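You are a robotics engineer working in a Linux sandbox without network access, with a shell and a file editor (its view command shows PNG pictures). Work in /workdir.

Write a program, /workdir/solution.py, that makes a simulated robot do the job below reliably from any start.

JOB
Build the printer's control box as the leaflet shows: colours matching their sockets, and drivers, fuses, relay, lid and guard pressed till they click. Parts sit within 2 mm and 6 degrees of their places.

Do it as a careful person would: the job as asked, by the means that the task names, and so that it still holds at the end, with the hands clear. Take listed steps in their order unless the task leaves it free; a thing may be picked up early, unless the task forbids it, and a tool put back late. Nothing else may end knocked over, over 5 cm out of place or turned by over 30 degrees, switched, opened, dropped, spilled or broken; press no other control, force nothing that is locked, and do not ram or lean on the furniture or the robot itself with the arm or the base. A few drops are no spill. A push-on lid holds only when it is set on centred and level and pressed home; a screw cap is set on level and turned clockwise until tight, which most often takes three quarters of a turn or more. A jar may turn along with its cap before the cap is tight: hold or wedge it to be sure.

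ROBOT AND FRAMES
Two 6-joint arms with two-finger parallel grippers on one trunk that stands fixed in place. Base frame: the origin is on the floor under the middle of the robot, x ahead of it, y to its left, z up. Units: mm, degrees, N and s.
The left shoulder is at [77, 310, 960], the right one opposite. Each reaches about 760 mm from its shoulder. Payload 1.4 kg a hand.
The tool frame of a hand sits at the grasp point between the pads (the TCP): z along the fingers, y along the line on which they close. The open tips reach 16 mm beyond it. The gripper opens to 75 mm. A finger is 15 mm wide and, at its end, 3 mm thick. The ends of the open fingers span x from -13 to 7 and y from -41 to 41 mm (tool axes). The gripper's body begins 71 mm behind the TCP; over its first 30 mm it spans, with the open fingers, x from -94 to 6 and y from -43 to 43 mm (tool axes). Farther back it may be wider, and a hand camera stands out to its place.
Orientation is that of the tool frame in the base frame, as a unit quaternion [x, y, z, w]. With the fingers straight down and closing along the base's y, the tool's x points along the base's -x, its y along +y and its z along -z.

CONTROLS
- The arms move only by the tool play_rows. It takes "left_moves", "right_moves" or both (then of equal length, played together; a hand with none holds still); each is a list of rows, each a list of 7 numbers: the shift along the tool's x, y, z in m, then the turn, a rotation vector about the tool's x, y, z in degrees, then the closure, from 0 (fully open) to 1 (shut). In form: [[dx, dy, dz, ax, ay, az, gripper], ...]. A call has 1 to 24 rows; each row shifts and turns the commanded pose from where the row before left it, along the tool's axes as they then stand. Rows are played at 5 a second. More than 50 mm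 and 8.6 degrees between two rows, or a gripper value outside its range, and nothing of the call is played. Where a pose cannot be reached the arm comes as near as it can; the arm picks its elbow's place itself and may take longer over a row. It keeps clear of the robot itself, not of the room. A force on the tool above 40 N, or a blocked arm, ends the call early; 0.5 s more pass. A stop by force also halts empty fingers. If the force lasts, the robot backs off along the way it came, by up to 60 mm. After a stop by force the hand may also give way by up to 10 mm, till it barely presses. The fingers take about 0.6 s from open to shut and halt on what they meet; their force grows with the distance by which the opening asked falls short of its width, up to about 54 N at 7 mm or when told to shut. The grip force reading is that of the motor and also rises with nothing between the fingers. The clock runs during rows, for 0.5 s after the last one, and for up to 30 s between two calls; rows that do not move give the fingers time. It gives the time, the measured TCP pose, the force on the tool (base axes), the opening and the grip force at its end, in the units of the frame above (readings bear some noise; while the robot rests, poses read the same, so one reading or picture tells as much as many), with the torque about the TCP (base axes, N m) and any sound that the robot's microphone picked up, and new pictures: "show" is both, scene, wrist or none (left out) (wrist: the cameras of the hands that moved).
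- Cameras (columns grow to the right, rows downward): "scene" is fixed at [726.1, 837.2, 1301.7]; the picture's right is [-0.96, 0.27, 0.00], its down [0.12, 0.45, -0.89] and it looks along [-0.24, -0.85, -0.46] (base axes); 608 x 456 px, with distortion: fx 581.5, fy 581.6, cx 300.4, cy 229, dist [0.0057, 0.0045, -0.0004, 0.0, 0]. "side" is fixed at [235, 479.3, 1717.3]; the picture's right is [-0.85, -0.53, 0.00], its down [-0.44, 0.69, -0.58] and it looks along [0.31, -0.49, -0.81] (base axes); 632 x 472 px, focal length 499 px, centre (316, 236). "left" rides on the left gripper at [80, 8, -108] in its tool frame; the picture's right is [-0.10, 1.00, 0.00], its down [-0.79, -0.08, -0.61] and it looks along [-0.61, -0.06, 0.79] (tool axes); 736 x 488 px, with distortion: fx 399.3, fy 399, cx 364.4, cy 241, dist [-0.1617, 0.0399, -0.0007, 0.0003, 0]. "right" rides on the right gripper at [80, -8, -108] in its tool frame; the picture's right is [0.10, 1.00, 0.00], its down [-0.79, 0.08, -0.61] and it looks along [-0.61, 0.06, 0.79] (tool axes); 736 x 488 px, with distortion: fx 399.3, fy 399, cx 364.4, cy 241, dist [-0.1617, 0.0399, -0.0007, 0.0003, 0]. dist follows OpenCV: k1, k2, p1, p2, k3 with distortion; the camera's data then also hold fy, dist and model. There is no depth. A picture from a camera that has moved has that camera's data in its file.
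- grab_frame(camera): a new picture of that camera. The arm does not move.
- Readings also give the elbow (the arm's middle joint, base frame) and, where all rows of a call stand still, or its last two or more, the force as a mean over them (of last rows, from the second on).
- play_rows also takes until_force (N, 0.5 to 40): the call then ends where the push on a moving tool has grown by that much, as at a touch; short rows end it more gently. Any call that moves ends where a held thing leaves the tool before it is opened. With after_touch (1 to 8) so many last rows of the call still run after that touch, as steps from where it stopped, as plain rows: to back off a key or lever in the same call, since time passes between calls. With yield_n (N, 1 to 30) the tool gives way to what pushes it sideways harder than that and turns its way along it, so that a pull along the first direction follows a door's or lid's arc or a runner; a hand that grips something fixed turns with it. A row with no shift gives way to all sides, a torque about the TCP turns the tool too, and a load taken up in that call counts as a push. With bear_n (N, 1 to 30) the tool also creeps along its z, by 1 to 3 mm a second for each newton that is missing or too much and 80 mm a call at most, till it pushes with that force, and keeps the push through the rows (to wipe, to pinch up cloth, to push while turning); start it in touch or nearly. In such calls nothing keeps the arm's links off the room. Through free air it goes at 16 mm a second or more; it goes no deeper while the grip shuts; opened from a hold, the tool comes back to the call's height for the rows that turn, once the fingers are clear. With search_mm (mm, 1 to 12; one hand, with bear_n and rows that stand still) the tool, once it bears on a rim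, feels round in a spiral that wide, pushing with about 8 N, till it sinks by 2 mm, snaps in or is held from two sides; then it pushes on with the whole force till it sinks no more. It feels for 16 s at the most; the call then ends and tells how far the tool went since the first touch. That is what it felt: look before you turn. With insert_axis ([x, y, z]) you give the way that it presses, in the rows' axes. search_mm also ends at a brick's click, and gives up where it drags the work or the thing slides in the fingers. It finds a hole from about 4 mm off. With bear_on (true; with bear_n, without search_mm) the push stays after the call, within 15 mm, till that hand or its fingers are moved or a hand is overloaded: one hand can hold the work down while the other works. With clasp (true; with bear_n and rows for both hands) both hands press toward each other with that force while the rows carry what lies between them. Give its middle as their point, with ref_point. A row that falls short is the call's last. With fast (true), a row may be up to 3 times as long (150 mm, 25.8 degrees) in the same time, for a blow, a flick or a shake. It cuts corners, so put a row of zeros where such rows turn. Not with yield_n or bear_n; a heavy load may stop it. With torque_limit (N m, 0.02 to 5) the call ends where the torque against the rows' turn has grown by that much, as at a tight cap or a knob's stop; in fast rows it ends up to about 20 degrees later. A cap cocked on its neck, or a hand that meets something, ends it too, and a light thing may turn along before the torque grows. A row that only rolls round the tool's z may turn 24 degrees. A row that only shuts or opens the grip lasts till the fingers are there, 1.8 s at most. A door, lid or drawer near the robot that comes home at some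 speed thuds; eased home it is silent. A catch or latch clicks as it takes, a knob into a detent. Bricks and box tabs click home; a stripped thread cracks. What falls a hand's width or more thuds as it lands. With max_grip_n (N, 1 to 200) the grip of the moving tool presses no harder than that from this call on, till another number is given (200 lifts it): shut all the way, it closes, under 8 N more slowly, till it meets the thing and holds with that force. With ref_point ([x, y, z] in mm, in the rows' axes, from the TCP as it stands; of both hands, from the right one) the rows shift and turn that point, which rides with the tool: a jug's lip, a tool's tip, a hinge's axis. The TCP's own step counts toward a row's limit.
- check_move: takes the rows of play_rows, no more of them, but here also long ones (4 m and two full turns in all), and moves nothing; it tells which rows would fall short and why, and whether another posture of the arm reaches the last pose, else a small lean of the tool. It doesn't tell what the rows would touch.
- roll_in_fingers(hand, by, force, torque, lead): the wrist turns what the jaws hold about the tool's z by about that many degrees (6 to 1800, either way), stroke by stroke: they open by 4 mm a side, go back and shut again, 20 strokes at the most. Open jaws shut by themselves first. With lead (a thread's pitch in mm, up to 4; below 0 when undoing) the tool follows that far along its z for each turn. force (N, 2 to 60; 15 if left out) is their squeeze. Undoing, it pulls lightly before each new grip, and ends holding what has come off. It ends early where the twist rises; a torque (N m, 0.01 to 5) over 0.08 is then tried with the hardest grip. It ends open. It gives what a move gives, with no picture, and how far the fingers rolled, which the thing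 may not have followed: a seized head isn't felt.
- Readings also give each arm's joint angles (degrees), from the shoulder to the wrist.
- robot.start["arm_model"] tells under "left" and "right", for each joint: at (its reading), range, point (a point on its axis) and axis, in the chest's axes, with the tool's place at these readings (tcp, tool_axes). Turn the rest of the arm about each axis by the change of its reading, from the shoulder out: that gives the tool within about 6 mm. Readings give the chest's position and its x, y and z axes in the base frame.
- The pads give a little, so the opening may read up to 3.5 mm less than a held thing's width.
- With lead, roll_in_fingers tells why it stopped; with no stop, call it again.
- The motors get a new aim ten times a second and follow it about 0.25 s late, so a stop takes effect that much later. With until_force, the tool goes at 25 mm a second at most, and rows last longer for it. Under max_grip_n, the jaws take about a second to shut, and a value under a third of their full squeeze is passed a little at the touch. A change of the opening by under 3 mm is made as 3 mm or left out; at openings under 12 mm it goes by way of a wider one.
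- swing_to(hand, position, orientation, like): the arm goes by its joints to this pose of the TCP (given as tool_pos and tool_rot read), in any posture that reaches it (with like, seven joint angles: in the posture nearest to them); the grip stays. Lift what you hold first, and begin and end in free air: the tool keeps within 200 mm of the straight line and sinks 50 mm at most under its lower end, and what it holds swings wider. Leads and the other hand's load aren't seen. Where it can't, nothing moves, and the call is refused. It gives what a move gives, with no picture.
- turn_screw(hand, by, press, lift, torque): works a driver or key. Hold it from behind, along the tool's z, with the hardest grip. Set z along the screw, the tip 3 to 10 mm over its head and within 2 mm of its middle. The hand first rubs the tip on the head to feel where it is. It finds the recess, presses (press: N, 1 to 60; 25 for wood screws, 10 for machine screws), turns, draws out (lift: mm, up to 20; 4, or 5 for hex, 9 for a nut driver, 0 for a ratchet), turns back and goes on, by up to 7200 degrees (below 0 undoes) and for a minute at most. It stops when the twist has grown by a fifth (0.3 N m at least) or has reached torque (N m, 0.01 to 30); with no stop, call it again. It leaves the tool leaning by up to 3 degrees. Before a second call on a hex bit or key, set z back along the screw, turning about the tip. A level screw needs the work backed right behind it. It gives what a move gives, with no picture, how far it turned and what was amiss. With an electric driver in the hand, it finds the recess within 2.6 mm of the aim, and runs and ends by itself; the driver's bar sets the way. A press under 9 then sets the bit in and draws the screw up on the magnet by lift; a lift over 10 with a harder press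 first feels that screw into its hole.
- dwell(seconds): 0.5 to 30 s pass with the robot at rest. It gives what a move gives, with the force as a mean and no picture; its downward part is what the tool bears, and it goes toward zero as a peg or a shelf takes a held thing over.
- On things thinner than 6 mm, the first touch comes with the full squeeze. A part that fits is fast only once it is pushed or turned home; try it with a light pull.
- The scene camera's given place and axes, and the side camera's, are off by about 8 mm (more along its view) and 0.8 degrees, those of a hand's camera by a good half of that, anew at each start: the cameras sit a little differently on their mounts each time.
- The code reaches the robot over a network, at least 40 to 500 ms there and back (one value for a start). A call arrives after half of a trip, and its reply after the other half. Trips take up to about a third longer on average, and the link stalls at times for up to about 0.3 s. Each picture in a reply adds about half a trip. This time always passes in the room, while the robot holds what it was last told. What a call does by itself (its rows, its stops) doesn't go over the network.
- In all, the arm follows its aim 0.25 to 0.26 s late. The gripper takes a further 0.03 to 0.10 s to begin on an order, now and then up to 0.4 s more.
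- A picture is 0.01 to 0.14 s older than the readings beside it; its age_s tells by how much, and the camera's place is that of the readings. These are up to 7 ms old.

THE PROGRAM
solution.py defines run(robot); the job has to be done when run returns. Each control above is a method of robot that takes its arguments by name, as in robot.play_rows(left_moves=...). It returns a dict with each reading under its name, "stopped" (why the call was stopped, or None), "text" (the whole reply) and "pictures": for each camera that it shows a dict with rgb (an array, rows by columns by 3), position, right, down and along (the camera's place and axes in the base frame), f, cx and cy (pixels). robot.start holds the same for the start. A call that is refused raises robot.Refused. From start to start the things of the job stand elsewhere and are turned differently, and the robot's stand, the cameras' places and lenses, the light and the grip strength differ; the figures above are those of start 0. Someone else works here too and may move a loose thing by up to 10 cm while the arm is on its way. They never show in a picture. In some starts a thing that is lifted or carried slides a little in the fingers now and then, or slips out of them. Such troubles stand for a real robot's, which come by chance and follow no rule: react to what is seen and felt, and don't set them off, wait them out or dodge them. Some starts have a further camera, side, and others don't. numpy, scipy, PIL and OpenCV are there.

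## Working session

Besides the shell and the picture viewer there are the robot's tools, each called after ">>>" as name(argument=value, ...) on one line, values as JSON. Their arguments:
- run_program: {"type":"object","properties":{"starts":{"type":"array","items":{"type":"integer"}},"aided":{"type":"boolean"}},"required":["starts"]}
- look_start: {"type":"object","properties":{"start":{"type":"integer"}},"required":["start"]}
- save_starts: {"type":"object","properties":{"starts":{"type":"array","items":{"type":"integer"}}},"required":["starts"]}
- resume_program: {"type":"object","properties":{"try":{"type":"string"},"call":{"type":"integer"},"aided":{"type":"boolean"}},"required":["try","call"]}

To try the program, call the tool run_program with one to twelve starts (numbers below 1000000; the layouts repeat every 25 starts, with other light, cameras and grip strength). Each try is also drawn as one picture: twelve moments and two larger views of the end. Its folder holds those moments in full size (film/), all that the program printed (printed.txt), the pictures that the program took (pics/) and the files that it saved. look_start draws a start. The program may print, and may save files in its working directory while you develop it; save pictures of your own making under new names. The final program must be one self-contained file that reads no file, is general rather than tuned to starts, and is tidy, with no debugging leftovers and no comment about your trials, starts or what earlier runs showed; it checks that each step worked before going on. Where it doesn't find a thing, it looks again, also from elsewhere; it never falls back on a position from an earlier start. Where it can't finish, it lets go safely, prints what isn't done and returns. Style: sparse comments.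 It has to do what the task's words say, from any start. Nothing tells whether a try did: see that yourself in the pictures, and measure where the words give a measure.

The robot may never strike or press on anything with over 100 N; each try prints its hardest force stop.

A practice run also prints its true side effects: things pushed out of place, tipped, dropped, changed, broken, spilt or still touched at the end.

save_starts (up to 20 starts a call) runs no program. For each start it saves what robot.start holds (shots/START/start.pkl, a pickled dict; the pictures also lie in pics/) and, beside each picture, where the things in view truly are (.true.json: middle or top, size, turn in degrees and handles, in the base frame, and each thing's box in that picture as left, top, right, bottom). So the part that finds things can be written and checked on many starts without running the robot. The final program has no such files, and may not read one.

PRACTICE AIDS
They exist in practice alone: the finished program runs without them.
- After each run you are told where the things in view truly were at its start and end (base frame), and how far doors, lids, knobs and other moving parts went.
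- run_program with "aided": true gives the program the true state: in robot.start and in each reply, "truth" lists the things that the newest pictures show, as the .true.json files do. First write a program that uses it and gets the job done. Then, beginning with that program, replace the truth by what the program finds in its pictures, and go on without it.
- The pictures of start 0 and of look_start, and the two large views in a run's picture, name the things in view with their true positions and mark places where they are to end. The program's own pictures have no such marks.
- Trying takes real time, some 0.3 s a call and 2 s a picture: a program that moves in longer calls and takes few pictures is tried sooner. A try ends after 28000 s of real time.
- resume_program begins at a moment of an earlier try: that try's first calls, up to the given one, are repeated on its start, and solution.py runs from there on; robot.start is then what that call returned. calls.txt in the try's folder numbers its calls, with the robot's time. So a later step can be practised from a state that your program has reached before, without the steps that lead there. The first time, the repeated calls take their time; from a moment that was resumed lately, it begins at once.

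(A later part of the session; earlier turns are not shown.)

```bash
cd /workdir; cat src/c_parts.py src/f_find.py
```

```text
# ---------------------------------------------------------------- the parts, z up from their lowest point

PEGS = ((-49.5, -35.5), (49.5, -35.5), (-49.5, 35.5), (49.5, 4))
PINS = tuple(itertools.product((-16, 16), repeat=2))
DRIVER_SOCKETS = ((-36, 21), (-12, 21), (12, 21), (36, 21))
FUSE_SOCKETS = {'red fuse': (-38, -20), 'yellow fuse': (-20, -20)}
RELAY_SOCKET = (32, -20)
SOCKET_TOP = 9.1


def board_model():
    def strip(x, y, length, colour):
        return [prism(rect(x, y, 4.65, length), 1.6, SOCKET_TOP, colour, .5 if colour == BLACK else 1),
                mark(rect(x, y, 1.5, length - 3.1), SOCKET_TOP, DARK)]

    solids = [prism(rect(0, 0, 109.55, 81.6, 2), 0, 1.6, GREEN), prism(rect(2, -9, 20, 12.9), 1.6, 21.3, DARK, .5),
              prism(rect(2, -28, 12, 12), 1.6, 2.9, BLACK), prism(rect(50.8, -20, 6.7, 12), 1.6, 6.4, STEEL)]
    solids += [prism(disc(-50, y, 2.9), 1.6, 8.6, STEEL, .3) for y in (6, -4)]
    for x, y in PEGS:
        solids += [mark(disc(x, y, 3.95), 1.6, GOLD), mark(disc(x, y, 2.3), 1.6, DARK, 2)]
    for x, y in DRIVER_SOCKETS:
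        solids += strip(x - 6.35, y, 22, RED) + strip(x + 6.35, y, 22, BLACK)
    for (x, y), colour in zip(FUSE_SOCKETS.values(), (RED, YELLOW)):
        solids += strip(x, y, 18.5, colour)
    for dx in (-5, 5):
        solids += strip(RELAY_SOCKET[0] + dx, RELAY_SOCKET[1], 16.5, BLUE)
    return Model(solids, 2)


def case_model():
    solids, outer = [prism(rect(0, 0, 123.6, 95.7, .6), 2.7, 6.5, BLUE)], rect(0, 0, 123.8, 95.9, 3)
    for s in (1, -1):
        solids += [prism(s * outer[:6], 6.5, 22, BLUE), prism(rect(s * 60.4, 0, 3, 89.9), 6.5, 22, BLUE)]
    for x, y in PEGS:
        solids += [prism(disc(x, y, 3.9), 6.5, 11.2, BLUE), peg(x, y, 1.85, 11.2, 18.3, BLUE)]
    return Model(solids, 2)


def driver_model():
    solids = [prism(rect(0, 0, 15.2, 20.3), 8.6, 10.4, WHITE), mark(rect(-6.75, 0, 1.7, 19), 10.4, RED),
              prism(rect(0, 0, 11.95, 12.85), 10.4, 12.4, BLUE)]
    for x, colour in ((-6.35, RED), (6.35, BLACK)):
        solids += [prism(rect(x, 0, 2.5, 20.3), 6.15, 8.6, colour), prism(rect(x, 0, .1, 18.4), 0, 6.15, GREY, 0)]
    return Model(solids + [prism(rect(x, 0, 1.15, 12.85), 12.4, 22.1, BLUE) for x in (-5.4, -1.8, 1.8, 5.4)], 1.2)


def fuse_model(colour):
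    return Model([prism(rect(0, 0, 6.3, 18.75), 16.9, 19.5, colour), prism(rect(0, 0, 4.25, 18.75), 6.65, 16.9, colour),
                  prism(rect(0, 0, .6, 14), 0, 6.65, BLACK, 0)], 1.2)


def relay_model():
    blades = [prism(rect(x, y, .8, 4), 0, 6.5, GREY) for x in (-5.1, 5.1) for y in (-4.1, 4.1)]
    return Model([prism(rect(0, 0, 15.15, 19), 6.5, 22.5, BLUE)] + blades, 1.2)


def lid_model():
    return Model([prism(rect(0, 0, 124, 96, 2.5), 5, 29, ORANGE), prism(rect(0, 0, 52, 52, 3.5), 29, 38.9, ORANGE),
                  prism(rect(0, 0, 117, 89), 0, 5, ORANGE, 0), mark(disc(0, 0, 18, 24), 38.9, RUST)]
                 + [peg(x, y, 1.4, 38.9, 55.5, STEEL) for x, y in PINS], 2)


def fan_model():
    return Model([prism(rect(0, 0, 40, 40, 2.6), .3, 10, BLACK), mark(disc(0, 0, 18.7, 24), 10, DARK, 1, .5),
                  mark(disc(0, 0, 7.6, 24), 10, (130, 130, 130), 2)]
                 + [mark(disc(x, y, 1.8, 10), 10, DARK) for x, y in PINS], 1.6)


def guard_model():
    rings = ((18, SHADE), (12.5, WHITE), (10.5, SHADE), (5, WHITE))
    return Model([prism(rect(0, 0, 40, 40, 2.6), .3, 8.7, WHITE), mark(rect(0, 0, 38, 2), 8.7, WHITE, 5),
                  mark(rect(0, 0, 2, 38), 8.7, WHITE, 6)]
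                 + [mark(disc(0, 0, r, 24), 8.7, colour, k + 1) for k, (r, colour) in enumerate(rings)]
                 + [mark(disc(x, y, 1.75, 10), 8.7, SHADE) for x, y in PINS], 1.6)


def tray_model():
    rims = [rect(0, s * 97.5, 330, 5) for s in (1, -1)] + [rect(s * 162.5, 0, 5, 190) for s in (1, -1)]
    model = Model([prism(rect(0, 0, 329, 199), 0, 4, SLATE, 0)] + [prism(rim, 0, 9, SLATE) for rim in rims], 4, True)
    model.weight *= (np.abs(model.P[:, :2]) > [164.9, 99.9]).any(1) & (np.abs(model.P[:, :2]) < [155, 90]).any(1)
    return model


def finger_solids(side, opening, pad):
    """One finger in the tool's frame, grown by pad."""
    def section(z, front, back, thick):
        return [(front + pad, -pad, z), (front + pad, thick + pad, z), (back - pad, -pad, z), (back - pad, 2.8 + pad, z)]

    tip, kink = section(16 + pad, 5, -4.9, 2.8), section(-10.2, 4.5, -32.7, 7.9)
    root = section(-45, 4.5, -88, 22.4) + section(-32, 4.5, -60, 17) + (section(-64, 4.5, -88, 24) if pad else [])
    return [((np.array(P) + [0, opening / 2, 0]) * [1, side, 1], BLACK, 0 if pad else 1) for P in (tip + kink, kink + root)]


def finger_outline(opening):
    model = Model(finger_solids(1, opening, 0) + finger_solids(-1, opening, 0), outline_only=True)
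    model.weight *= (model.P[:, 2] > -4) | (model.P[:, 2] > -40) & (model.P[:, 0] > 3)
    return model


def hand_model(opening):
    return Model(finger_solids(1, opening, .7) + finger_solids(-1, opening, .7)
                 + [prism(rect(-43, 0, 102, opening + 70), -130, -57, BLACK, 0)])


def hand_points():
    """Points on the lower side of a hand, and the way that each goes as it opens."""
    edge = np.array([(4.5, 24, -45), (4.5, 8, -10), (5, 2.8, 16), (-5, 2.8, 16), (-32.7, 2.8, -10.2), (-60, 6, -27),
                     (-88, 24, -33)])
    edge = np.vstack([np.linspace(a, b, n) for a, b, n in zip(edge, edge[1:], (6, 8, 4, 12, 7, 5))])
    finger = np.vstack([edge, edge * [1, 0, 1]])
    body = np.mgrid[-94:8:7j, -55:55:7j, -57:-57:1j].reshape(3, -1).T
    camera = np.mgrid[-17:17:3j, -26:26:5j, -17:17:2j].reshape(3, -1).T @ spin(1, 37.6) + [80, 0, -108]
    sides = np.repeat([.5, -.5, 0], [len(finger), len(finger), len(body) + len(camera)])
    return np.vstack([finger, finger * [1, -1, 1], body, camera]), np.outer(sides, [0, 1, 0])
# ---------------------------------------------------------------- finding things

def resting_turns(model):
    """Rotations at which a thing lies still: on its feet and, if it is small, on any broad face of its hull."""
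    if model.half.max() > 15:
        return [np.eye(3)]
    planes = np.unique(ConvexHull(model.corners).equations.round(3), axis=0)
    heights = planes[:, :3] @ model.centre + planes[:, 3]
    feet = model.centre - planes[:, :3] * heights[:, None]
    steady = (feet @ planes[:, :3].T + planes[:, 3] < .02).all(1)
    return [Rotation.align_vectors(-UP, n)[0].as_matrix() for n in planes[steady, :3]]


def apart(thing, A, B):
    """The angle between two poses of a thing, given its symmetry."""
    return min(angle(inv(A) @ B @ flat(0, 0, 0, k * 360 / thing.turns)) for k in range(thing.turns))


class Finder:
    AREA = np.stack(np.mgrid[200:720, -720:680], -1).astype(np.float32)

    def __init__(self, world, trays):
        self.world, self.trays, self.lenience = world, trays, 0

    def floor(self, point, trays=None):
        """The height of the table or tray under a point."""
        on = any((np.abs(xf(inv(self.world.where(t)), point)[:2]) < t.model.half[:2]).all()
                 for t in trays or self.trays if t.T is not None)
        return TRAY if on else TABLE

    def ground(self, thing, point):
        """The height at which a thing lies about a point, and how uneven it is there; it may have fallen on others."""
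        if thing.plan is None:
            return self.floor(point), 0
        radius = np.linalg.norm(thing.model.half[:2])
        around = point[:2] + np.vstack([disc(0, 0, share * radius, 16) for share in (.3, .7, 1.1)])
        heights = Terrain(self.world, self.trays, self.world.stack(thing), 0).under(around)
        return np.median(heights[:32]), np.ptp(heights) * (np.ptp(heights) > 2)

    @staticmethod
    def lay(model, point, R, floor):
        """The pose of a model that rests at this turn with its middle over the point."""
        low = ((model.corners - model.centre) @ R[2]).min()
        return pose(np.r_[point[:2], floor - low] - R @ model.centre, R)

    def settle(self, thing, T, ground, mm=3, degrees=3):
        """Expect a thing near T, tipped onto its nearest face."""
        (floor, uneven), size = ground, thing.model.half.max()
        normal = max((R[2] for R in resting_turns(thing.model)), key=lambda n: n @ T[2, :3])
        R = Rotation.align_vectors(UP, T[:3, :3] @ normal)[0].as_matrix() @ T[:3, :3]
        unsure = (3 if any(t.T is None for t in self.trays) else .4) + min(uneven / 2, 8)
        level = (2 if size < 15 else .3) + min(20 * uneven / size, 15)
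        self.world.put(thing, self.lay(thing.model, xf(T, thing.model.centre), R, floor),
                       (mm, mm, unsure), (level, level, degrees))

    def unhidden(self, arm, view, thing=None):
        """Which pixels show neither a hand nor a known thing; with a thing given, nor a known one of its colour."""
        mask, screens = np.ones_like(view.valid, np.uint8), self.world.screens(arm)
        up = self.world.locate(arm)[0][2, :3]
        solids = [(xf(T, P), colour, k < 2) for k, (model, T) in enumerate(screens) for P, colour, _ in model.solids]
        for P, colour, hand in sorted(solids, key=lambda s: (s[2], (s[0] @ up).max())):
            if P[:, 2].min() > 10:
                shows = thing is not None and not hand and colour != (thing.colour or thing.model.solids[0][1])
                cv2.fillConvexPoly(mask, cv2.convexHull(np.int32(view.pixel(P))), int(shows))
        return cv2.erode(mask * view.valid, np.ones((9, 9), np.uint8))

    def from_above(self, arm, view, mask, z, step=1):
        """The picture laid out on a level plane: its points, their colours and which of them the mask shows."""
        points = np.insert(self.AREA[::step, ::step], 2, z, 2)
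        P = xf(inv(self.world.locate(arm)[0]), points)
        uv = np.float32(view.pixel(P))
        shown = cv2.remap(mask, uv[..., 0], uv[..., 1], cv2.INTER_NEAREST) > 0
        return points, view.colours(uv), shown & (P[..., 2] > 20)

    def find_tray(self, arm, view, tray):
        """Look for a rectangle of the tray's size that is less yellow than the table."""
        points, colours, shown = self.from_above(arm, view.even, self.unhidden(arm, view), TABLE + 6, 2)
        tint = cv2.GaussianBlur(colours[..., 2], (0, 0), 1.5)
        slope = np.stack(np.gradient(tint))
        size = np.linalg.norm(slope, axis=0)
        slope *= shown * size / (size ** 2 + 4) * (size < 25)
        for other in self.trays:
            if other.T is not None:
                slope *= (np.abs(xf(inv(self.world.where(other)), points)[..., :2]) > other.model.half[:2] + 15).any(-1)
        best = 0, None
        for yaw in np.arange(0, 180, 2.5):
            box = np.zeros((220, 220), np.float32)
            cv2.fillConvexPoly(box, np.int32(rect(0, 0, 165, 100) @ spin(2, yaw)[1::-1, :2].T + 110.5), 1)
            score = sum(cv2.filter2D(s, -1, k, borderType=cv2.BORDER_CONSTANT) for s, k in zip(slope, np.gradient(box)))
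            if score.max() / 530 > best[0]:
                best = score.max() / 530, flat(*points.reshape(-1, 3)[score.argmax(), :2], TABLE, yaw)
        if best[0] > .45:
            self.world.put(tray, best[1], (8, 8, .3), (.2, .2, 2))
            if self.world.track(arm, view, tray, False):
                for thing in self.world.things:
                    if thing.T is not None and thing not in self.trays and self.floor(thing.T[:3, 3], [tray]) > TABLE:
                        self.world.level(thing, self.lay(thing.model, thing.T[:3, 3], thing.T[:3, :3], TRAY)[2, 3])
                return True
            tray.T = None
        return False

    def spots(self, arm, view, thing):
        """Points on the table at which the picture may show the thing, the likeliest first."""
        top = max(self.world.stack(thing), key=lambda t: (t.colour == ORANGE, t.colour == GREEN, t is thing))
        fallen = thing.plan is not None and self.lenience > 0
        mask = self.unhidden(arm, view, top if fallen else None)
        points = (self.blobs if top.colour else self.patterns)(arm, view, mask, top)
        if fallen:
            eye, terrain = self.world.locate(arm)[0][:3, 3], Terrain(self.world, self.trays, (), 0)
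            lifts = np.arange(60., -1, -2)
            paths = [p + np.outer(lifts, eye - p) / (eye - p)[2] for p in points]
            points = [P[np.argmax((TRAY + lifts <= terrain.under(P)) | (lifts == 0))] for P in paths]
        front = min((self.world.where(t)[0, 3] - 150 for t in self.trays if t.T is not None), default=200)
        return [p for p in points if front < p[0] < 700 and abs(p[1]) < 680]

    def blobs(self, arm, view, mask, thing):
        mask, half = mask * (likeness(view.soft, thing.colour) > .5), thing.model.half
        mask = cv2.morphologyEx(mask, cv2.MORPH_CLOSE, np.ones((5, 5), np.uint8))
        stats, centres = (a[1:] for a in cv2.connectedComponentsWithStats(mask)[2:])
        C, rays = self.world.locate(arm)[0], view.ray(centres)
        ranges = (C[2, 3] - TRAY - half[2]) / np.maximum(-rays @ C[2, :3], .05)
        points = xf(C, rays * ranges[:, None])
        share = stats[:, 4] * (ranges / view.f) ** 2 * rays[:, 2] ** 3 / (4 * np.sort(half)[1:].prod())
        ok = (share > .12) & (share < 1.7)
        return points[ok][np.argsort(np.abs(np.log(share[ok] / .7)))]

    def patterns(self, arm, view, mask, thing):
        model = thing.model
        points, colours, shown = self.from_above(arm, view, mask, TRAY - 1 + 2 * model.half[2])
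        light, score = np.sqrt(np.maximum(colours.mean(2), 0)), -1
        rays = unit(np.insert(np.stack(np.mgrid[-24:25, -24:25], -1).reshape(-1, 2), 2, -2000, 1))
        for yaw in range(0, 90, 15):
            pattern = model.hits(flat(0, 0, -2000 - 2 * model.half[2], yaw), rays, ())[3].mean(1).reshape(49, 49)
            pattern = cv2.GaussianBlur(np.sqrt(pattern, dtype=np.float32), (0, 0), 1)
            score = np.maximum(score, cv2.matchTemplate(light, pattern, cv2.TM_CCOEFF_NORMED))
        score = np.pad(score, 24) * shown
        peaks = (score == cv2.dilate(score, np.ones((41, 41), np.uint8))) & (score > .58)
        return points[peaks][np.argsort(-score[peaks])][:3] - UP * model.half[2]

    def identify(self, arm, view, thing, point):
        """Put a thing, with all that sits on it, at the resting pose that best explains the picture about a point.

        Returns by how much that pose leads other turns of it, or None if none fits.
        """
        world, stack = self.world, self.world.stack(thing)
        C, others, ground = world.locate(arm)[0], world.screens(arm, stack), self.ground(thing, point)
        thing.T = np.eye(4)
        model = thing.model if len(stack) == 1 else Model(
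            [(xf(world.where(t), P), colour, weight) for t in stack for P, colour, weight in t.model.solids], 2)
        radius = view.f * np.linalg.norm(model.half) / np.linalg.norm(point - C[:3, 3])
        blur, step = 1 + int(radius / 50), 15 if radius < 40 else 10 if model.half[0] < 30 else 5
        turns = []
        for R, yaw in itertools.product(resting_turns(thing.model), np.arange(0, 360, step)):
            if all(apart(thing, pose(R=spin(2, yaw) @ R), pose(R=S)) > 2 for S in turns if thing.turns > 1):
                turns.append(spin(2, yaw) @ R)
        tries = [sweep(view, model, inv(C) @ self.lay(model, point, R, ground[0]), int(radius / 2) + 8, others, blur)
                 for R in turns]
        fits = []

        def weigh(guess, reaches=None):
            self.settle(thing, C @ guess, ground, 15, 10)
            T, _, S = world.relative(arm, thing)
            fit = (Fit(view, model, guess, T, np.linalg.inv(S), others, reaches) if reaches
                   else world.match(view, model, T, S, others))
            if fit and fit.seen:
                fit.colours, fit.start = agreement(view, model, fit.T, others), thing.T
                fit.merit = (fit.score - .3) * fit.seen + 60 * fit.colours - .5 * fit.surprise
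                fits.append(fit)
                fits.sort(key=lambda f: -f.merit)

        for _, guess in sorted(tries, key=lambda t: -t[0])[:12]:
            weigh(guess, (5 * blur, 3 * blur, 4, 2.5, 1.5))
        if radius > 60 and fits and .3 < fits[0].score < .6 and fits[0].colours > .5:
            for fit in fits[:6]:
                weigh(fit.T)
        if fits and thing.turns == 1:
            weigh(fits[0].T @ flat(0, 0, 0, 180), (2.5, 1.5))
        thing.T = None
        best = self.best = fits[0] if fits else None
        least = thing.least - self.lenience if len(stack) == 1 else .41
        if best is None or best.score < least or best.colours < .5 or best.seen < 2.5 * model.half.max():
            return None
        self.settle(thing, best.start, ground, 15, 10)
        world.learn(arm, thing, best)
        return best.merit - max((f.merit for f in fits if apart(thing, f.T, best.T) > 30), default=0)
```

```bash
cd /workdir; cat src/d_world.py; cat dev/hooks.py dev/drop.py build.py
```

```text
# ---------------------------------------------------------------- where everything is

TABLE, TRAY = 750., 754.
PINCH = np.array([-1., 0, 12])  # the spot between the pads that holds a part


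class Thing:
    """T is the pose in the parent's frame: the room (None), an arm's camera or another thing.

    It looks the same after 1 / turns of a turn. A grip is a frame, whose y the fingers close along, a width and a cost.
    They may be raised by lift for room. least is the score that a fit needs when the thing is searched for.
    """

    def __init__(self, name, model, colour=None, turns=1, grips=(), least=.53, lift=2):
        self.name, self.model, self.colour, self.turns = name, model, colour, turns
        self.grips, self.least, self.lift = grips, least, lift
        self.T = self.parent = self.slot = self.base = self.seat = self.depth = self.clicks = self.plan = None
        self.lean, self.span = np.eye(4), 4

    def goes_on(self, base, seat, depth, clicks=True):
        """Its place on another thing, and how far above that it first touches."""
        self.base, self.seat, self.depth, self.clicks = base, seat, depth, clicks
        return self


class World:
    """A Kalman filter over the things' poses and each arm's errors.

    An arm's errors are four terms a joint (offset, gain, curve and a local wander), the play of the
    first joint and the camera's seat on its mount.
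    """
    WANDER = np.array([.15, .1, .1, .12, .12, .12])
    ERRORS = np.r_[np.full(6, 2.5), np.full(6, 1.5), np.full(6, .6), WANDER, .1, 4, 4, 8, np.full(3, .006)]

    def __init__(self, arms, things):
        self.arms, self.things, size = arms, things, 0
        for item in (*arms, *things):
            count = len(self.ERRORS) if item in arms else 6
            item.slot, size = np.arange(size, size + count), size + count
        self.x, self.P = np.zeros(size), np.zeros((size, size))
        for arm in arms:
            arm.world, arm.seen_at = self, arm.q
            self.P[arm.slot, arm.slot] = self.ERRORS ** 2
            self.x[arm.slot[24]] = .2

    @staticmethod
    def terms(arm, q):
        u = np.radians(q - [15, 55, 70, 50, 90, 0])
        one = np.ones_like(u)
        return np.concatenate([t[..., None] * np.eye(6) for t in (one, u, u * u, one)]
                              + [(one * np.eye(6)[0] * -arm.lash)[..., None]], -1)

    def error(self, arm, q):
        """True joint angles less their readings."""
        return self.terms(arm, q) @ self.x[arm.slot[:25]]

    def locate(self, item, camera=True):
        """Pose in the room, and its twist about the room's origin for a change of the state."""
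        G = np.zeros((6, len(self.x)))
        if item is None:
            return np.eye(4), G
        if item in self.arms:
            q = item.q + self.error(item, item.q)
            T = item.kin.tool(q)
            G[:, item.slot[:25]] = adjoint(T) @ item.kin.jacobian(q) @ self.terms(item, item.q)
            if camera:
                T = T @ item.mount @ twist(self.x[item.slot[25:]])
                G[:, item.slot[25:]] = adjoint(T)
            return T, G
        base, G = self.locate(item.parent)
        G[:, item.slot] += adjoint(base @ pose(item.T[:3, 3]))
        return base @ item.T, G

    def where(self, item):
        """The pose of a thing or of an arm's tool."""
        return self.locate(item, False)[0]

    def relative(self, arm, item):
        """Pose in the arm's camera, its twist for a change of the state, and that twist's covariance."""
        (C, Gc), (T, G) = self.locate(arm), self.locate(item, False)
        J = adjoint(inv(T)) @ (G - Gc)
        return inv(C) @ T, J, J @ self.P @ J.T + spread(.01, .005)

    def bottom(self, thing):
        """The lowest thing of its stack."""
        while thing.parent in self.things:
            thing = thing.parent
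        return thing

    def known(self, thing):
        return self.bottom(thing).T is not None

    def stack(self, thing):
        return [t for t in self.things if self.bottom(t) is self.bottom(thing)]

    def put(self, thing, T, mm=(15, 15, .3), degrees=(.3, .3, 10), parent=None):
        thing.T, thing.parent = T, parent
        self.P[thing.slot], self.P[:, thing.slot] = 0, 0
        self.loosen(thing, mm, degrees, np.eye(3))

    def loosen(self, thing, mm, degrees, axes=None, about=None):
        """Let a thing have moved along and round these axes of its parent (the room's if left out)."""
        if axes is None:
            axes = self.locate(thing.parent)[0][:3, :3].T
        A = adjoint(pose(np.zeros(3) if about is None else about - thing.T[:3, 3], axes))
        self.P[np.ix_(thing.slot, thing.slot)] += A @ spread(np.array(mm), np.array(degrees)) @ A.T

    def attach(self, thing, parent):
        (T, G), (base, Gb) = self.locate(thing), self.locate(parent)
        thing.T, thing.parent = inv(base) @ T, parent
        A = np.eye(len(self.x))
        A[thing.slot] = adjoint(inv(base @ pose(thing.T[:3, 3]))) @ (G - Gb)
        self.P = A @ self.P @ A.T

    def age(self, arm):
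        """The wander is forgotten as the joints move on."""
        keep = np.exp(-np.abs(arm.q - arm.seen_at) / [1.5, 8, 8, 8, 8, 8] - .02)
        i, arm.seen_at = arm.slot[18:24], arm.q
        self.x[i] *= keep
        self.P[i] *= keep[:, None]
        self.P[:, i] *= keep
        self.P[i, i] += self.WANDER ** 2 * (1 - keep ** 2)
        self.P[arm.slot[:6], arm.slot[:6]] += .05 ** 2 * (1 - keep)

    def strain(self, arm, force):
        """Under a load the joints give by more than they read."""
        i = arm.slot[18:24]
        self.P[i, i] += (force * np.array([.01, .02, .02, .03, .03, .02])) ** 2

    def learn(self, arm, item, fit):
        T, J, S = self.relative(arm, item)
        sight = np.r_[T[:3, 3] @ T[:3, :3], 0, 0, 0]
        size = 60 if item is arm else item.model.half.max()
        floor = spread(.03, 8 / size) + np.outer(sight, sight) * (.12 / size) ** 2 + S * .04 ** 2
        if item is not arm and item.colour == SLATE:
            floor += spread(np.array([1, 1, 4]), np.array([1, 1, .3]))
        damp = np.linalg.inv(np.eye(6) + fit.H @ floor)
        H, prior = damp @ fit.H, np.linalg.inv(S)
        after = np.linalg.inv(H + prior)
        gain = self.P @ J.T @ prior
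        step = gain @ after @ damp @ (fit.H + prior) @ untwist(inv(T) @ fit.T)
        self.P -= gain @ (S - after) @ gain.T
        self.advance(step)

    def level(self, thing, z):
        """Learn the height of a thing."""
        i = thing.slot[2]
        gain = self.P[:, i] / (self.P[i, i] + .4 ** 2)
        self.P -= np.outer(gain, self.P[i])
        self.advance(gain * (z - thing.T[2, 3]))

    def advance(self, step):
        self.P = (self.P + self.P.T) / 2
        for a in self.arms:
            self.x[a.slot] += step[a.slot]
        for thing in self.things:
            if thing.T is not None:
                d = step[thing.slot]
                thing.T = pose(thing.T[:3, 3] + d[:3], rot(d[3:]) @ thing.T[:3, :3])

    def screens(self, arm, but=()):
        """What may hide a thing, in the camera's frame."""
        back = inv(self.locate(arm)[0])
        return ([(a.shape(), back @ self.where(a)) for a in self.arms]
                + [(t.model, back @ self.where(t)) for t in self.things
                   if t not in but and self.known(t) and t.colour != SLATE])

    def match(self, view, model, T, S, others, slack=5):
        """The best fit of a model about T, searched as widely as the covariance S asks."""
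        prior = np.linalg.inv(S)
        e = model.edges(view, T, others)
        if len(e['i']) < 15:
            return None
        P = e['P'][::max(1, len(e['P']) // 60)]
        flow = (view.pixel(xf(T @ np.array([twist(v) for v in 1e-4 * np.eye(6)]), P)) - view.pixel(xf(T, P))) * 1e4
        mean = flow.mean(1)
        shift = np.sqrt(np.linalg.eigvalsh(mean.T @ S @ mean)[-1])
        flow = (flow - mean[:, None]).reshape(6, -1)
        root = np.linalg.cholesky(S)
        power, modes = np.linalg.eigh(root.T @ (flow @ flow.T / len(P)) @ root)
        warp, modes = np.sqrt(np.maximum(power, 1e-9)), root @ modes
        fit = Fit(view, model, T, T, prior, others)
        if max(shift, warp[-1]) < 1.5 and fit.score > .5:
            return fit
        span = int(min(3 * shift, 90)) + slack
        for blur in range(1 + span // 25, 6):
            counts = (1.2 * warp / blur + .3).astype(int)
            if np.prod(2 * counts + 1) <= 36 or blur == 5:
                break
        grid = np.array(list(itertools.product(*(np.arange(-n, n + 1) * 2 * blur / w for n, w in zip(counts, warp)))))
        grid = grid[np.argsort((grid ** 2).sum(1))[:36]]
        tries = sorted((sweep(view, model, T @ twist(modes @ g), span, others, blur) for g in grid), key=lambda t: -t[0])
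        reaches = (4 * blur, 2.5 * blur, 4, 2.5, 1.5)[2 * (blur == 1):]
        fits = [fit] + [Fit(view, model, guess, T, prior, others, reaches) for _, guess in tries[:3]]
        return max(fits, key=lambda f: f.score * min(1, f.seen / max(g.seen for g in fits) / .8)
                   - .002 * f.surprise if f.seen else -9)

    def unsettle(self, thing, much):
        """Allow for a slide in the fingers or a push; with much over 1, for a tilt as well."""
        thing = self.bottom(thing)
        if thing.parent in self.arms:
            tool = inv(self.locate(thing.parent)[0]) @ self.where(thing.parent)
            self.loosen(thing, np.array([2, .3, 2]) * much, np.array([.8, 3, .8]) * much, tool[:3, :3], xf(tool, PINCH))
        else:
            level = much if much > 1 else 0
            self.loosen(thing, (2 * much, 2 * much, level), (level, level, 2 * much))

    def track(self, arm, view, thing, widen=True):
        """Fit a thing where it is expected. True if it is there, False if not, None if it is out of sight."""
        stack, model = self.stack(thing), copy.copy(thing.model)
        model.mates = [(t.model, inv(self.where(thing)) @ self.where(t)) for t in stack if t is not thing]
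        others, before, found = self.screens(arm, stack), self.P, []
        least = (.48 if thing.colour in (None, SLATE) else .4) + .07 * (not widen)
        view = view.even if thing.colour == SLATE else view
        for much in (0, 1, 3) if widen else (0,):
            self.P = before.copy()
            self.unsettle(thing, much)
            T, _, S = self.relative(arm, thing)
            fit = self.match(view, model, T, S, others)
            if fit is None or fit.seen < min(1.6 * model.half.max(), 60):
                break
            off_colour = fit.score < .6 and agreement(view, model, fit.T, others, {thing.colour} - {SLATE}) < .45
            score = fit.score - .005 * max(0, fit.surprise - 20) - .18 * off_colour
            leap = .3 * much + .5 * bool(much and thing.parent in self.arms)
            found.append((score - leap / np.sqrt(min(fit.seen, 150)), score - .02 * much, fit, self.P))
            if found[-1][0] > .56 or much and found[0][0] > max(found[-1][0], least + .03):
                break
        self.P = before
        if not found:
            return None
        _, score, fit, P = max(found, key=lambda f: f[0])
        if score < least:
            return False
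        self.P = P
        self.learn(arm, thing, fit)
        return True

    def calibrate(self, arm, view):
        """Find the camera's seat from the outline of the fingers."""
        T, _, S = self.relative(arm, arm)
        fit = self.match(view, finger_outline(arm.width), T, S, ())
        if fit is None or fit.score < .5:
            return False
        self.learn(arm, arm, fit)
        return True


class Terrain:
    """A height map of the known things; beyond the trays low clutter is assumed."""
    CORNER, SHAPE = np.array([0, -900]), (1800, 900)

    def __init__(self, world, trays, without=(), clutter=30):
        self.height = np.full(self.SHAPE, TABLE + clutter, np.float32)
        things = [(t, world.where(t)) for t in world.things if world.known(t)]
        clear = np.vstack([xf(T, t.model.corners * 1.1) for t, T in things if t in trays] + [np.empty((0, 3))])
        if len(clear):
            self.paint(np.vstack([clear, clear * [0, 1, 1]]), TABLE)
        for t, T in things:
            if t.parent is None and t not in trays:
                self.paint(disc(*xf(T, t.model.centre)[:2], np.linalg.norm(t.model.half[:2]) + 45), TABLE)
        solids = [xf(T, s[0]) for t, T in things if t not in without and world.bottom(t).parent is None
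                  for s in t.model.solids]
        for P in sorted(solids, key=lambda P: P[:, 2].max()):
            self.paint(P, P[:, 2].max())
        self.height = cv2.dilate(self.height, np.ones((3, 3), np.uint8))

    def paint(self, P, z):
        cv2.fillConvexPoly(self.height, cv2.convexHull(np.int32(np.rint(P[:, :2] - self.CORNER))), float(z))

    def under(self, P):
        i = np.clip(np.rint(np.nan_to_num(P[..., :2]) - self.CORNER), 0, np.array(self.SHAPE[::-1]) - 1).astype(int)
        return self.height[i[..., 1], i[..., 0]]

    def room(self, T, points):
        """The least height of these points over the map, for each pose."""
        P = xf(T, points)
        return (P[..., 2] - self.under(P)).min(-1)
import pickle, time
np.set_printoptions(precision=2, suppress=True, linewidth=190)
LOOKS=[];VERB=[1];CUR={}
_match=World.match
def match(self,view,model,T,S,others,slack=5):
    f=_match(self,view,model,T,S,others,slack);CUR.setdefault('fits',[]).append(f);return f
World.match=match
_track=World.track
def track(self,arm,view,thing,widen=True):
    CUR['fits']=[];r=_track(self,arm,view,thing,widen)
    if widen or r is False and thing.colour!=SLATE: (CUR['log'].append if CUR.get('inlook') else lambda t:LOG('      +',t))('%s %s'%(thing.name,'-' if r is None else ('' if r else 'NO ')+'/'.join('%.2f,s%.0f'%(f.score,f.surprise) for f in CUR['fits'] if f is not None and f.seen)+' n%d'%CUR['fits'][0].seen))
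    return r
World.track=track
_look=Arm.look
def look(self,*things,also=()):
    CUR['log']=[];CUR['inlook']=1;r=_look(self,*things,also=also);CUR['inlook']=0;w=self.world
    things=(*things,*[t.base for t in things if t.parent is self and t.base])
    items=[(t.model,w.relative(self,t)[0]) for t in (*things,*also) if w.known(t)]
    others=[s for s in w.screens(self) if not any(s[0] is m and np.allclose(s[1],T) for m,T in items)]
    n=len(LOOKS);LOOKS.append(1)
    cv2.imwrite('look%03d.jpg'%n,draw(self.last,items,1.5,[40,20,824,532],others=others),[1,88])
    with open('looks.pkl','ab') as fh: pickle.dump(dict(n=n,hand=self.name,q=self.q,width=self.width,pic=CUR.get('pic'+self.name),x=w.x.copy(),P=w.P.astype('f4'),call=self.robot.__dict__.get('n',0),cam=w.locate(self)[0],tool=self.tool(),things={t.name:(w.where(t),getattr(t.parent,'name',None)) for t in w.things if w.known(t)}),fh)
    if VERB[0]: LOG('  look%03d'%n,self.name[0],'; '.join(CUR['log']))
    return r
Arm.look=look
_read=Arm.read
def read(self,reply,pictures=True):
    _read(self,reply,pictures);CUR['t']=reply['time'];CUR['reply']=reply
    if 'truth' in reply: CUR['truth']=reply['truth']
    if self.view is not None: CUR['pic'+self.name]=reply['pictures'][self.name]
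    extra=[l for l in reply['text'].split('\n') if not l.startswith(('left_','right_','chest','time','left joints','right joints','truth','stops so far'))]
    if extra and pictures: LOG('   >>',extra)
Arm.read=read
_f=[]
def LOG(*a):
    with open('log.txt','a') as fh: print('%6.1f'%CUR.get('t',0),*a,file=fh)

def err(A,B): return untwist(inv(A)@B)*[1,1,1,57.3,57.3,57.3]
def wrapm(cls,name,fn):
    old=getattr(cls,name)
    def new(self,*a,**k):
        t=CUR.get('t',0);c=time.process_time();r=old(self,*a,**k);CUR['dt']=CUR.get('t',0)-t;CUR['cpu']=time.process_time()-c;fn(self,r,*a,**k);return r
    setattr(cls,name,new)
_nudge=Arm.nudge
def nudge(self,dq,show=False):
    q=self.q;d=self.drag.copy();_nudge(self,dq,show);CUR['nn']=CUR.get('nn',0)+1
    with open('nudges.pkl','ab') as fh: pickle.dump((self.name,q,dq,self.q-q,d,self.force,CUR['nn']),fh)
Arm.nudge=nudge
def _cr(s,r,*a,**k): LOG('  creep',r,CUR.get('nn',0));CUR['nn']=0
wrapm(Arm,'creep',_cr)
def _pl(s,r,part,places,*a,**k):
    if r is None: LOG('PLAN',part.name,None,len(places),'cpu %.1f'%CUR['cpu']);return
    A=s.world.where(part)@r.grasp;B=r.place@r.grasp;CUR['seat']=None
    LOG('PLAN',part.name,r.arm.name,'w',r.width,'tilt %.0f %.0f'%(tilt_of(A),tilt_of(B)),r.arm.solve(A).round(),r.arm.solve(B).round(),'to',r.place[:3,3].round(),'yaw %.0f up %.2f'%(heading(r.place),r.place[2,2]),'cpu %.1f'%CUR['cpu'])
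wrapm(Job,'plan',_pl)
wrapm(Job,'take',lambda s,r,part,plan:LOG(' took',part.name,plan.arm.width,err(inv(plan.grasp),s.in_hand(part))))
wrapm(Job,'set_down',lambda s,r,part:LOG(' set',part.name,err(part.plan.place,s.world.where(part))))
_gap=Job.gap
def gap(s,part,seat): CUR['gap']=(s,part,seat);return _gap(s,part,seat)
Job.gap=gap
def G(): return err(np.eye(4),_gap(*CUR['gap']))
wrapm(Job,'line_up',lambda s,r,part,seat,off:LOG(' lined',part.name,off,G()))
wrapm(Arm,'sink',lambda s,r,mm:LOG('  sink',G()[:3] if 'gap' in CUR else '',s.force))
wrapm(Arm,'press',lambda s,r,f,p,w:LOG('  press',f,'%.2f'%(G()[2]+GIVE*f),G()[:2],s.force))

import sys, types, io
class _Counter:
    def __init__(s,robot): s.r=robot;s.n=0;s.start=robot.start;s.Refused=robot.Refused
    def __getattr__(s,k):
        f=getattr(s.r,k)
        def g(**a): s.n+=1;return f(**a)
        return g
def save_state(job,tag):
    sys.modules[__name__]=types.SimpleNamespace(**globals())
    class P(pickle.Pickler):
        def persistent_id(s,o): return 'robot' if o is job.robot else 'view' if isinstance(o,View) else None
    with open('state_%03d_%s.pkl'%(job.robot.n,tag.replace(' ','')),'wb') as fh: P(fh).dump(job)
def load_state(fn,robot):
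    class U(pickle.Unpickler):
        def persistent_load(s,p): return robot if p=='robot' else None
        def find_class(s,m,n): return globals()[n] if m.startswith('<') else super().find_class(m,n)
    return U(open(fn,'rb')).load()

def _id(s,r,arm,view,thing,point):
    b=s.best;LOG('  ident',thing.name,point.round(),None if r is None else 'lead %.0f'%r,'' if b is None else '%.2f c%.2f n%d s%.0f'%(b.score,b.colours,b.seen,b.surprise),'' if thing.T is None else 'yaw %.0f up %s'%(heading(thing.T),thing.T[2,:3].round(1)),'cpu %.1f'%CUR['cpu'])
wrapm(Finder,'identify',_id)
wrapm(Finder,'find_tray',lambda s,r,a,v,t:r and LOG('  tray',t.T[:3,3].round(),round(heading(t.T))))
wrapm(Job,'is_home',lambda s,r,arm,part,seat:LOG('HOME' if r else 'NOT HOME',part.name,G()))
wrapm(Job,'search',lambda s,r,near:CUR['dt'] and LOG('SEARCHED %.0fs cpu %.0f'%(CUR['dt'],CUR['cpu'])))
_install=Job.install
def install(s,part): save_state(s,part.name);_install(s,part)
Job.install=install
_recover=Job.recover
def recover(s,t): LOG('TROUBLE',t);return _recover(s,t)
Job.recover=recover
_run=run
def run(robot):
    if not RESUME: _run(_Counter(robot));print('t',CUR['t']);return
    robot=_Counter(robot);robot.n=int(RESUME.split('state_')[1][:3]);job=refresh(load_state(RESUME,robot))
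    def build(job):
        while job.todo: job.install(job.todo[0]);job.todo.pop(0)
    cls=Job;cls.build=build;cls.__init__=lambda *a:None;cls.__new__=lambda *a:job
    if 'before' in globals(): before(job)
    _run(robot);print('t',CUR['t'])
def refresh(job):
    r=types.SimpleNamespace(start=pickle.load(open('/workdir/shots/0/start.pkl','rb')));new=Job(r)
    for a,b in zip(job.world.things,new.world.things):
        for k,v in vars(b).items():
            if k not in('T','parent','slot','base','plan'): setattr(a,k,v)
    for k,v in vars(new).items():
        if k not in vars(job): setattr(job,k,v)
    for a in job.arms:
        a.shapes={}
        for k,v in vars(new.left).items():
            if k not in vars(a): setattr(a,k,v)
    return job
RESUME=None
# forced drops: DROPS = {part name: mm of carrying before the fingers open}
import zlib
DROPS={};DROPPED=set();CARRY={}
def _plan_drops(job):
    if DROPS: return
    rng=np.random.default_rng(zlib.crc32(job.left.kin.q0.tobytes())+SEED)
    for t in [job.case,*job.todo]: DROPS[t.name]=rng.choice([rng.uniform(8,25),rng.uniform(25,330),rng.uniform(25,330)]) if any(k in t.name for k in WHICH) else 1e9
    LOG('DROPS',{k:round(v) for k,v in DROPS.items() if v<1e8})
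_play=Arm.play
def play(self,commands,still=0,show=False,closure=None,**options):
    part=next((t for t in self.world.things if t.parent is self),None)
    if part is None or part.name in DROPPED or len(commands)<6: return _play(self,commands,still,show,closure,**options)
    P=self.kin.tool(np.array([self.cmd,*commands]))[:,:3,3];d=CARRY.get(part.name,0)+np.cumsum(np.linalg.norm(np.diff(P,axis=0),axis=1))
    k=int(np.searchsorted(d,DROPS[part.name]));CARRY[part.name]=d[-1]
    if k>=len(commands)-2: return _play(self,commands,still,show,closure,**options)
    DROPPED.add(part.name);robot=self.robot;w=self.width
    class R:
        def __getattr__(s,n): return getattr(robot,n)
        def play_rows(s,**a):
            rows=a[self.name+'_moves']
            if s.last:
                for r in rows[-4:]: r[6]=max(0,1-(w+6)/75)
            return robot.play_rows(**a)
    self.robot=R();cs=list(commands[:k+3]);cs+=[cs[-1]]*(max(0,4-len(cs)))
    R.last=False
    if len(cs)>22: _play(self,cs[:-8],0,False,closure,**options);cs=cs[-8:]
    R.last=True;_play(self,cs,1,False,closure,**options);self.robot=robot
    _play(self,[],4,False,1);LOG('DROPPED',part.name,self.tool()[:3,3].round(),self.width)
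    raise Trouble('test drop')
Arm.play=play
_inst2=Job.install
def install(s,part):
    _plan_drops(s)
    try: _inst2(s,part)
    except Hopeless as h:
        if part in (s.board,s.lid): raise
        print('GAVE UP',part.name,h);LOG('GAVEUP',part.name)
        for a in s.arms:
            if s.load(a): s.give_up_hold(a)
        if part.T is None: s.world.put(part,flat(100,800,750))
Job.install=install
SEED=0;WHICH=('driver 1','driver 3','fuse','relay','fan','guard','lid','board')
import glob,sys
src='\n\n'.join(open(f).read().rstrip('\n')+'\n' for f in sorted(glob.glob('/workdir/src/[a-z]_*.py')))
for f in sys.argv[1:]: src+='\n\n'+(f'RESUME="/workdir/{f}"\n' if f.endswith('.pkl') else open(f'/workdir/dev/{f}.py').read())
open('/workdir/solution.py','w').write(src);compile(src,'s','exec')
```

```bash
cd /workdir; grep -n "yellow\|TROUBLE\|DROPPED" runs/031_start3/log.txt | sed -n 1,200p | cut -c1-190 | awk 'NR>0' | tail -70; cat runs/031_start3/printed.txt
```

```text
52: 198.7 TROUBLE the case is not where it was
76: 302.3 DROPPED board [433. 180. 803.] 0.0
77: 302.3 TROUBLE test drop
112: 390.4 DROPPED driver 1 [411.  84. 822.] 0.0
113: 390.4 TROUBLE test drop
176: 538.5 DROPPED driver 3 [411.  26. 834.] 0.0
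177: 538.5 TROUBLE test drop
184: 548.4 TROUBLE the driver 3 cannot be moved from where it seems to be
195: 594.9 TROUBLE the driver 3 is not where it was
206: 637.9 TROUBLE the driver 3 is not where it was
408:1147.3 DROPPED red fuse [417. 372. 797.] 0.0
409:1147.3 TROUBLE test drop
437:1213.7 PLAN yellow fuse left w 6.3 tilt 5 6 [ -8.  50.  79.  49.  92. -12.] [37. 42. 92. 46. 94. 30.] to [367.  48. 765.] yaw 84 up 1.00 cpu 0.0
438:1219.0   look154 l yellow fuse 0.83,s1 n51
439:1222.1   look155 l yellow fuse 0.90,s1 n50
440:1225.0   look156 l yellow fuse 0.76,s2 n49
442:1234.7   look157 l yellow fuse 0.60,s0 n25
443:1234.7  took yellow fuse 5.5 [ 0.04  0.28  0.32  0.15 -0.06 -0.07]
444:1238.4 DROPPED yellow fuse [472. 240. 830.] 0.0
445:1238.4 TROUBLE test drop
448:1248.4   ident yellow fuse [439. 366. 764.] lead 14 0.81 c0.90 n60 s0 yaw 120 up [1.  0.  0.1] cpu 2.0
450:1248.4 PLAN yellow fuse None 2 cpu 0.0
451:1248.4 PLAN yellow fuse left w 19.0 tilt -30 54 [  6.  62.  70.  70. 116. -50.] [ 22.  33. 121.  10.  40. -65.] to [367.  48. 765.] yaw 83 up 1.00 cpu 0.0
452:1256.1   look160 l yellow fuse 0.96,s2 n44
453:1259.2   look161 l yellow fuse 0.96,s1 n44
454:1262.2   look162 l yellow fuse 0.91,s1 n52
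456:1274.5   look163 l yellow fuse 0.88,s1 n20
457:1274.5  took yellow fuse 17.9 [-0.41  0.    0.76  0.01  0.43 -0.  ]
458:1281.5   look164 l yellow fuse 0.42,s0/0.78,s0 n27
460:1281.5 TROUBLE the board is not where it was
465:1303.8 PLAN yellow fuse None 2 cpu 0.0
466:1303.8 PLAN yellow fuse left w 19.0 tilt 1 53 [-24.   1. 108.  75.  92.  -4.] [ 22.  33. 121.  10.  41. -66.] to [367.  48. 763.] yaw 83 up 1.00 cpu 0.0
467:1303.8  took yellow fuse 17.9 [-0.  0.  0.  0.  0.  0.]
468:1337.0   look167 l yellow fuse 0.79,s0 n20
470:1337.0 TROUBLE the board is not where it was
475:1358.8 PLAN yellow fuse None 2 cpu 0.0
476:1358.8 PLAN yellow fuse left w 19.0 tilt 0 53 [-24.   2. 107.  76.  92.  -5.] [ 22.  33. 121.  10.  41. -66.] to [368.  47. 762.] yaw 83 up 1.00 cpu 0.0
477:1358.8  took yellow fuse 17.9 [ 0. -0. -0.  0.  0.  0.]
478:1391.2   look170 l yellow fuse 0.74,s0 n20
480:1391.2 TROUBLE the board is not where it was
485:1413.5 PLAN yellow fuse None 2 cpu 0.0
486:1413.5 PLAN yellow fuse left w 19.0 tilt -0 53 [-24.   2. 107.  76.  92.  -5.] [ 22.  33. 121.  10.  42. -66.] to [367.  47. 762.] yaw 83 up 1.00 cpu 0.0
487:1413.5  took yellow fuse 17.9 [ 0.  0. -0.  0.  0.  0.]
488:1441.6   look173 l yellow fuse 0.79,s0 n20
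490:1441.6 TROUBLE the board is not where it was
495:1463.5 PLAN yellow fuse None 2 cpu 0.0
496:1463.5 PLAN yellow fuse left w 19.0 tilt 0 52 [-25.   1. 107.  75.  92.  -6.] [ 22.  33. 121.  11.  42. -66.] to [368.  47. 762.] yaw 83 up 1.00 cpu 0.0
497:1463.5  took yellow fuse 17.9 [ 0. -0. -0.  0.  0.  0.]
498:1492.0   look176 l yellow fuse 0.81,s0 n20
500:1492.0 TROUBLE the board is not where it was
505:1514.2 PLAN yellow fuse None 2 cpu 0.0
506:1514.2 PLAN yellow fuse left w 19.0 tilt 0 52 [-25.   2. 107.  76.  92.  -6.] [ 22.  33. 121.  10.  42. -66.] to [367.  47. 762.] yaw 83 up 1.00 cpu 0.0
507:1514.2  took yellow fuse 17.9 [ 0.  0. -0.  0.  0.  0.]
508:1546.4   look179 l yellow fuse 0.79,s0 n20
510:1546.4 TROUBLE the board is not where it was
515:1568.6 PLAN yellow fuse None 2 cpu 0.0
516:1568.6 PLAN yellow fuse left w 19.0 tilt 1 52 [-25.   1. 107.  76.  92.  -6.] [ 22.  33. 120.  11.  42. -66.] to [368.  47. 762.] yaw 83 up 1.00 cpu 0.0
517:1568.6  took yellow fuse 17.9 [ 0.  0. -0.  0.  0.  0.]
518:1596.6   look182 l yellow fuse 0.79,s0 n20
520:1596.6 TROUBLE the board is not where it was
521:1601.5 GAVEUP yellow fuse
522:1601.5 PLAN yellow fuse left w 19.0 tilt 52 52 [ 22.  24. 118.  23.  42. -66.] [  2.  27. 135.   1.  42. -64.] to [385. 174. 754.] yaw 105 up 1.00 cpu 0.0
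534:1661.2 DROPPED relay [ 481. -396.  796.] 0.0
535:1661.2 TROUBLE test drop
599:1855.2 DROPPED lid [ 428. -191.  818.] 0.0
600:1855.2 TROUBLE test drop
649:1972.8 DROPPED fan [ 377. -305.  791.] 0.0
650:1972.8 TROUBLE test drop
694:2077.8 DROPPED guard [449. -87. 840.] 0.0
695:2077.8 TROUBLE test drop
Again with the board: the case is not where it was.
Again with the board: test drop.
Again with the driver 1: test drop.
Again with the driver 3: test drop.
Again with the driver 3: the driver 3 cannot be moved from where it seems to be.
Again with the driver 3: the driver 3 is not where it was.
Again with the driver 3: the driver 3 is not where it was.
GAVE UP driver 3 the driver 3 does not go home
Again with the red fuse: test drop.
Again with the yellow fuse: test drop.
Again with the yellow fuse: the board is not where it was.
Again with the yellow fuse: the board is not where it was.
Again with the yellow fuse: the board is not where it was.
Again with the yellow fuse: the board is not where it was.
Again with the yellow fuse: the board is not where it was.
Again with the yellow fuse: the board is not where it was.
Again with the yellow fuse: the board is not where it was.
GAVE UP yellow fuse too many mishaps with the yellow fuse
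Again with the relay: test drop.
Again with the lid: test drop.
Again with the fan: test drop.
Again with the guard: test drop.
The control box is built.
t 2182.4
```

```bash
cd /workdir; grep -n "fuse\|TROUBLE\|DROPPED" runs/031_start9/log.txt | cut -c1-190 | tail -50
```

```text
1:   2.5 DROPS {'board': 17, 'driver 1': 12, 'driver 3': 23, 'red fuse': 313, 'yellow fuse': 120, 'relay': 8, 'lid': 12, 'fan': 17, 'guard': 214}
20:  92.8   ident red fuse [450. 385. 764.] lead 7 0.82 c0.85 n50 s0 yaw 91 up [0. 0. 1.] cpu 1.8
22:  97.8   ident red fuse [448. 385. 763.] lead 10 0.83 c0.86 n50 s0 yaw 91 up [-0.  0.  1.] cpu 2.1
24: 103.4   ident yellow fuse [513. 386. 764.] lead 12 0.89 c0.77 n51 s0 yaw 91 up [ 0. -0.  1.] cpu 1.9
55: 243.3 DROPPED board [473. 192. 799.] 0.0
56: 243.3 TROUBLE test drop
88: 337.1 DROPPED driver 1 [449. 334. 801.] 0.0
89: 337.1 TROUBLE test drop
152: 479.4 DROPPED driver 3 [511. 291. 800.] 0.0
153: 479.4 TROUBLE test drop
232: 740.5 PLAN red fuse left w 6.3 tilt 5 5 [-11.  43.  91.  40.  90.  -9.] [34. 43. 89. 44. 93. 34.] to [388.  62. 763.] yaw 90 up 1.00 cpu 0.0
233: 747.6   look092 l red fuse 0.82,s0 n50
234: 750.9   look093 l red fuse 0.71,s0 n50
235: 754.0   look094 l red fuse 0.66,s1 n43
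237: 768.7   look095 l red fuse 0.70,s0 n26
238: 768.7  took red fuse 5.5 [-0.05  0.4   0.62  0.69  0.01 -0.  ]
239: 774.0 DROPPED red fuse [396.  81. 822.] 0.0
240: 774.0 TROUBLE test drop
243: 784.8   ident red fuse [429. 160. 764.] lead 10 0.86 c0.89 n60 s1 yaw 81 up [1.  0.  0.1] cpu 2.3
245: 790.4   ident red fuse [433. 162. 757.] lead 13 0.87 c0.91 n60 s1 yaw 81 up [1.  0.  0.1] cpu 2.6
247: 790.4 PLAN red fuse None 2 cpu 0.0
248: 790.4 PLAN red fuse None 2 cpu 0.0
249: 790.4 GAVEUP red fuse
250: 790.4 PLAN yellow fuse left w 6.3 tilt 6 5 [-9. 57. 66. 52. 91. -8.] [36. 45. 85. 46. 93. 36.] to [387.  44. 764.] yaw 90 up 1.00 cpu 0.0
251: 797.9   look099 l yellow fuse 0.84,s1 n50
252: 801.2   look100 l yellow fuse 0.88,s1 n50
253: 804.4   look101 l yellow fuse 0.69,s0 n43
255: 818.5   look102 l yellow fuse 0.54,s0/0.55,s0 n27
256: 818.5  took yellow fuse 5.5 [-0.01 -0.54  0.61 -0.23  0.08  0.04]
257: 822.3 DROPPED yellow fuse [504. 283. 806.] 0.0
258: 822.3 TROUBLE test drop
261: 833.7   ident yellow fuse [531. 364. 764.] lead 14 0.75 c0.92 n70 s1 yaw -143 up [1.  0.  0.1] cpu 1.8
263: 833.7 PLAN yellow fuse None 2 cpu 0.0
264: 833.7 PLAN yellow fuse None 2 cpu 0.0
265: 833.7 GAVEUP yellow fuse
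272: 876.1 DROPPED relay [ 470. -403.  796.] 0.0
273: 876.1 TROUBLE test drop
321:1014.7 DROPPED lid [ 462. -166.  819.] 0.0
322:1014.7 TROUBLE test drop
356:1110.0 DROPPED fan [ 509. -449.  785.] 0.0
357:1110.0 TROUBLE test drop
391:1234.0 DROPPED guard [ 475. -171.  831.] 0.0
392:1234.0 TROUBLE test drop
```

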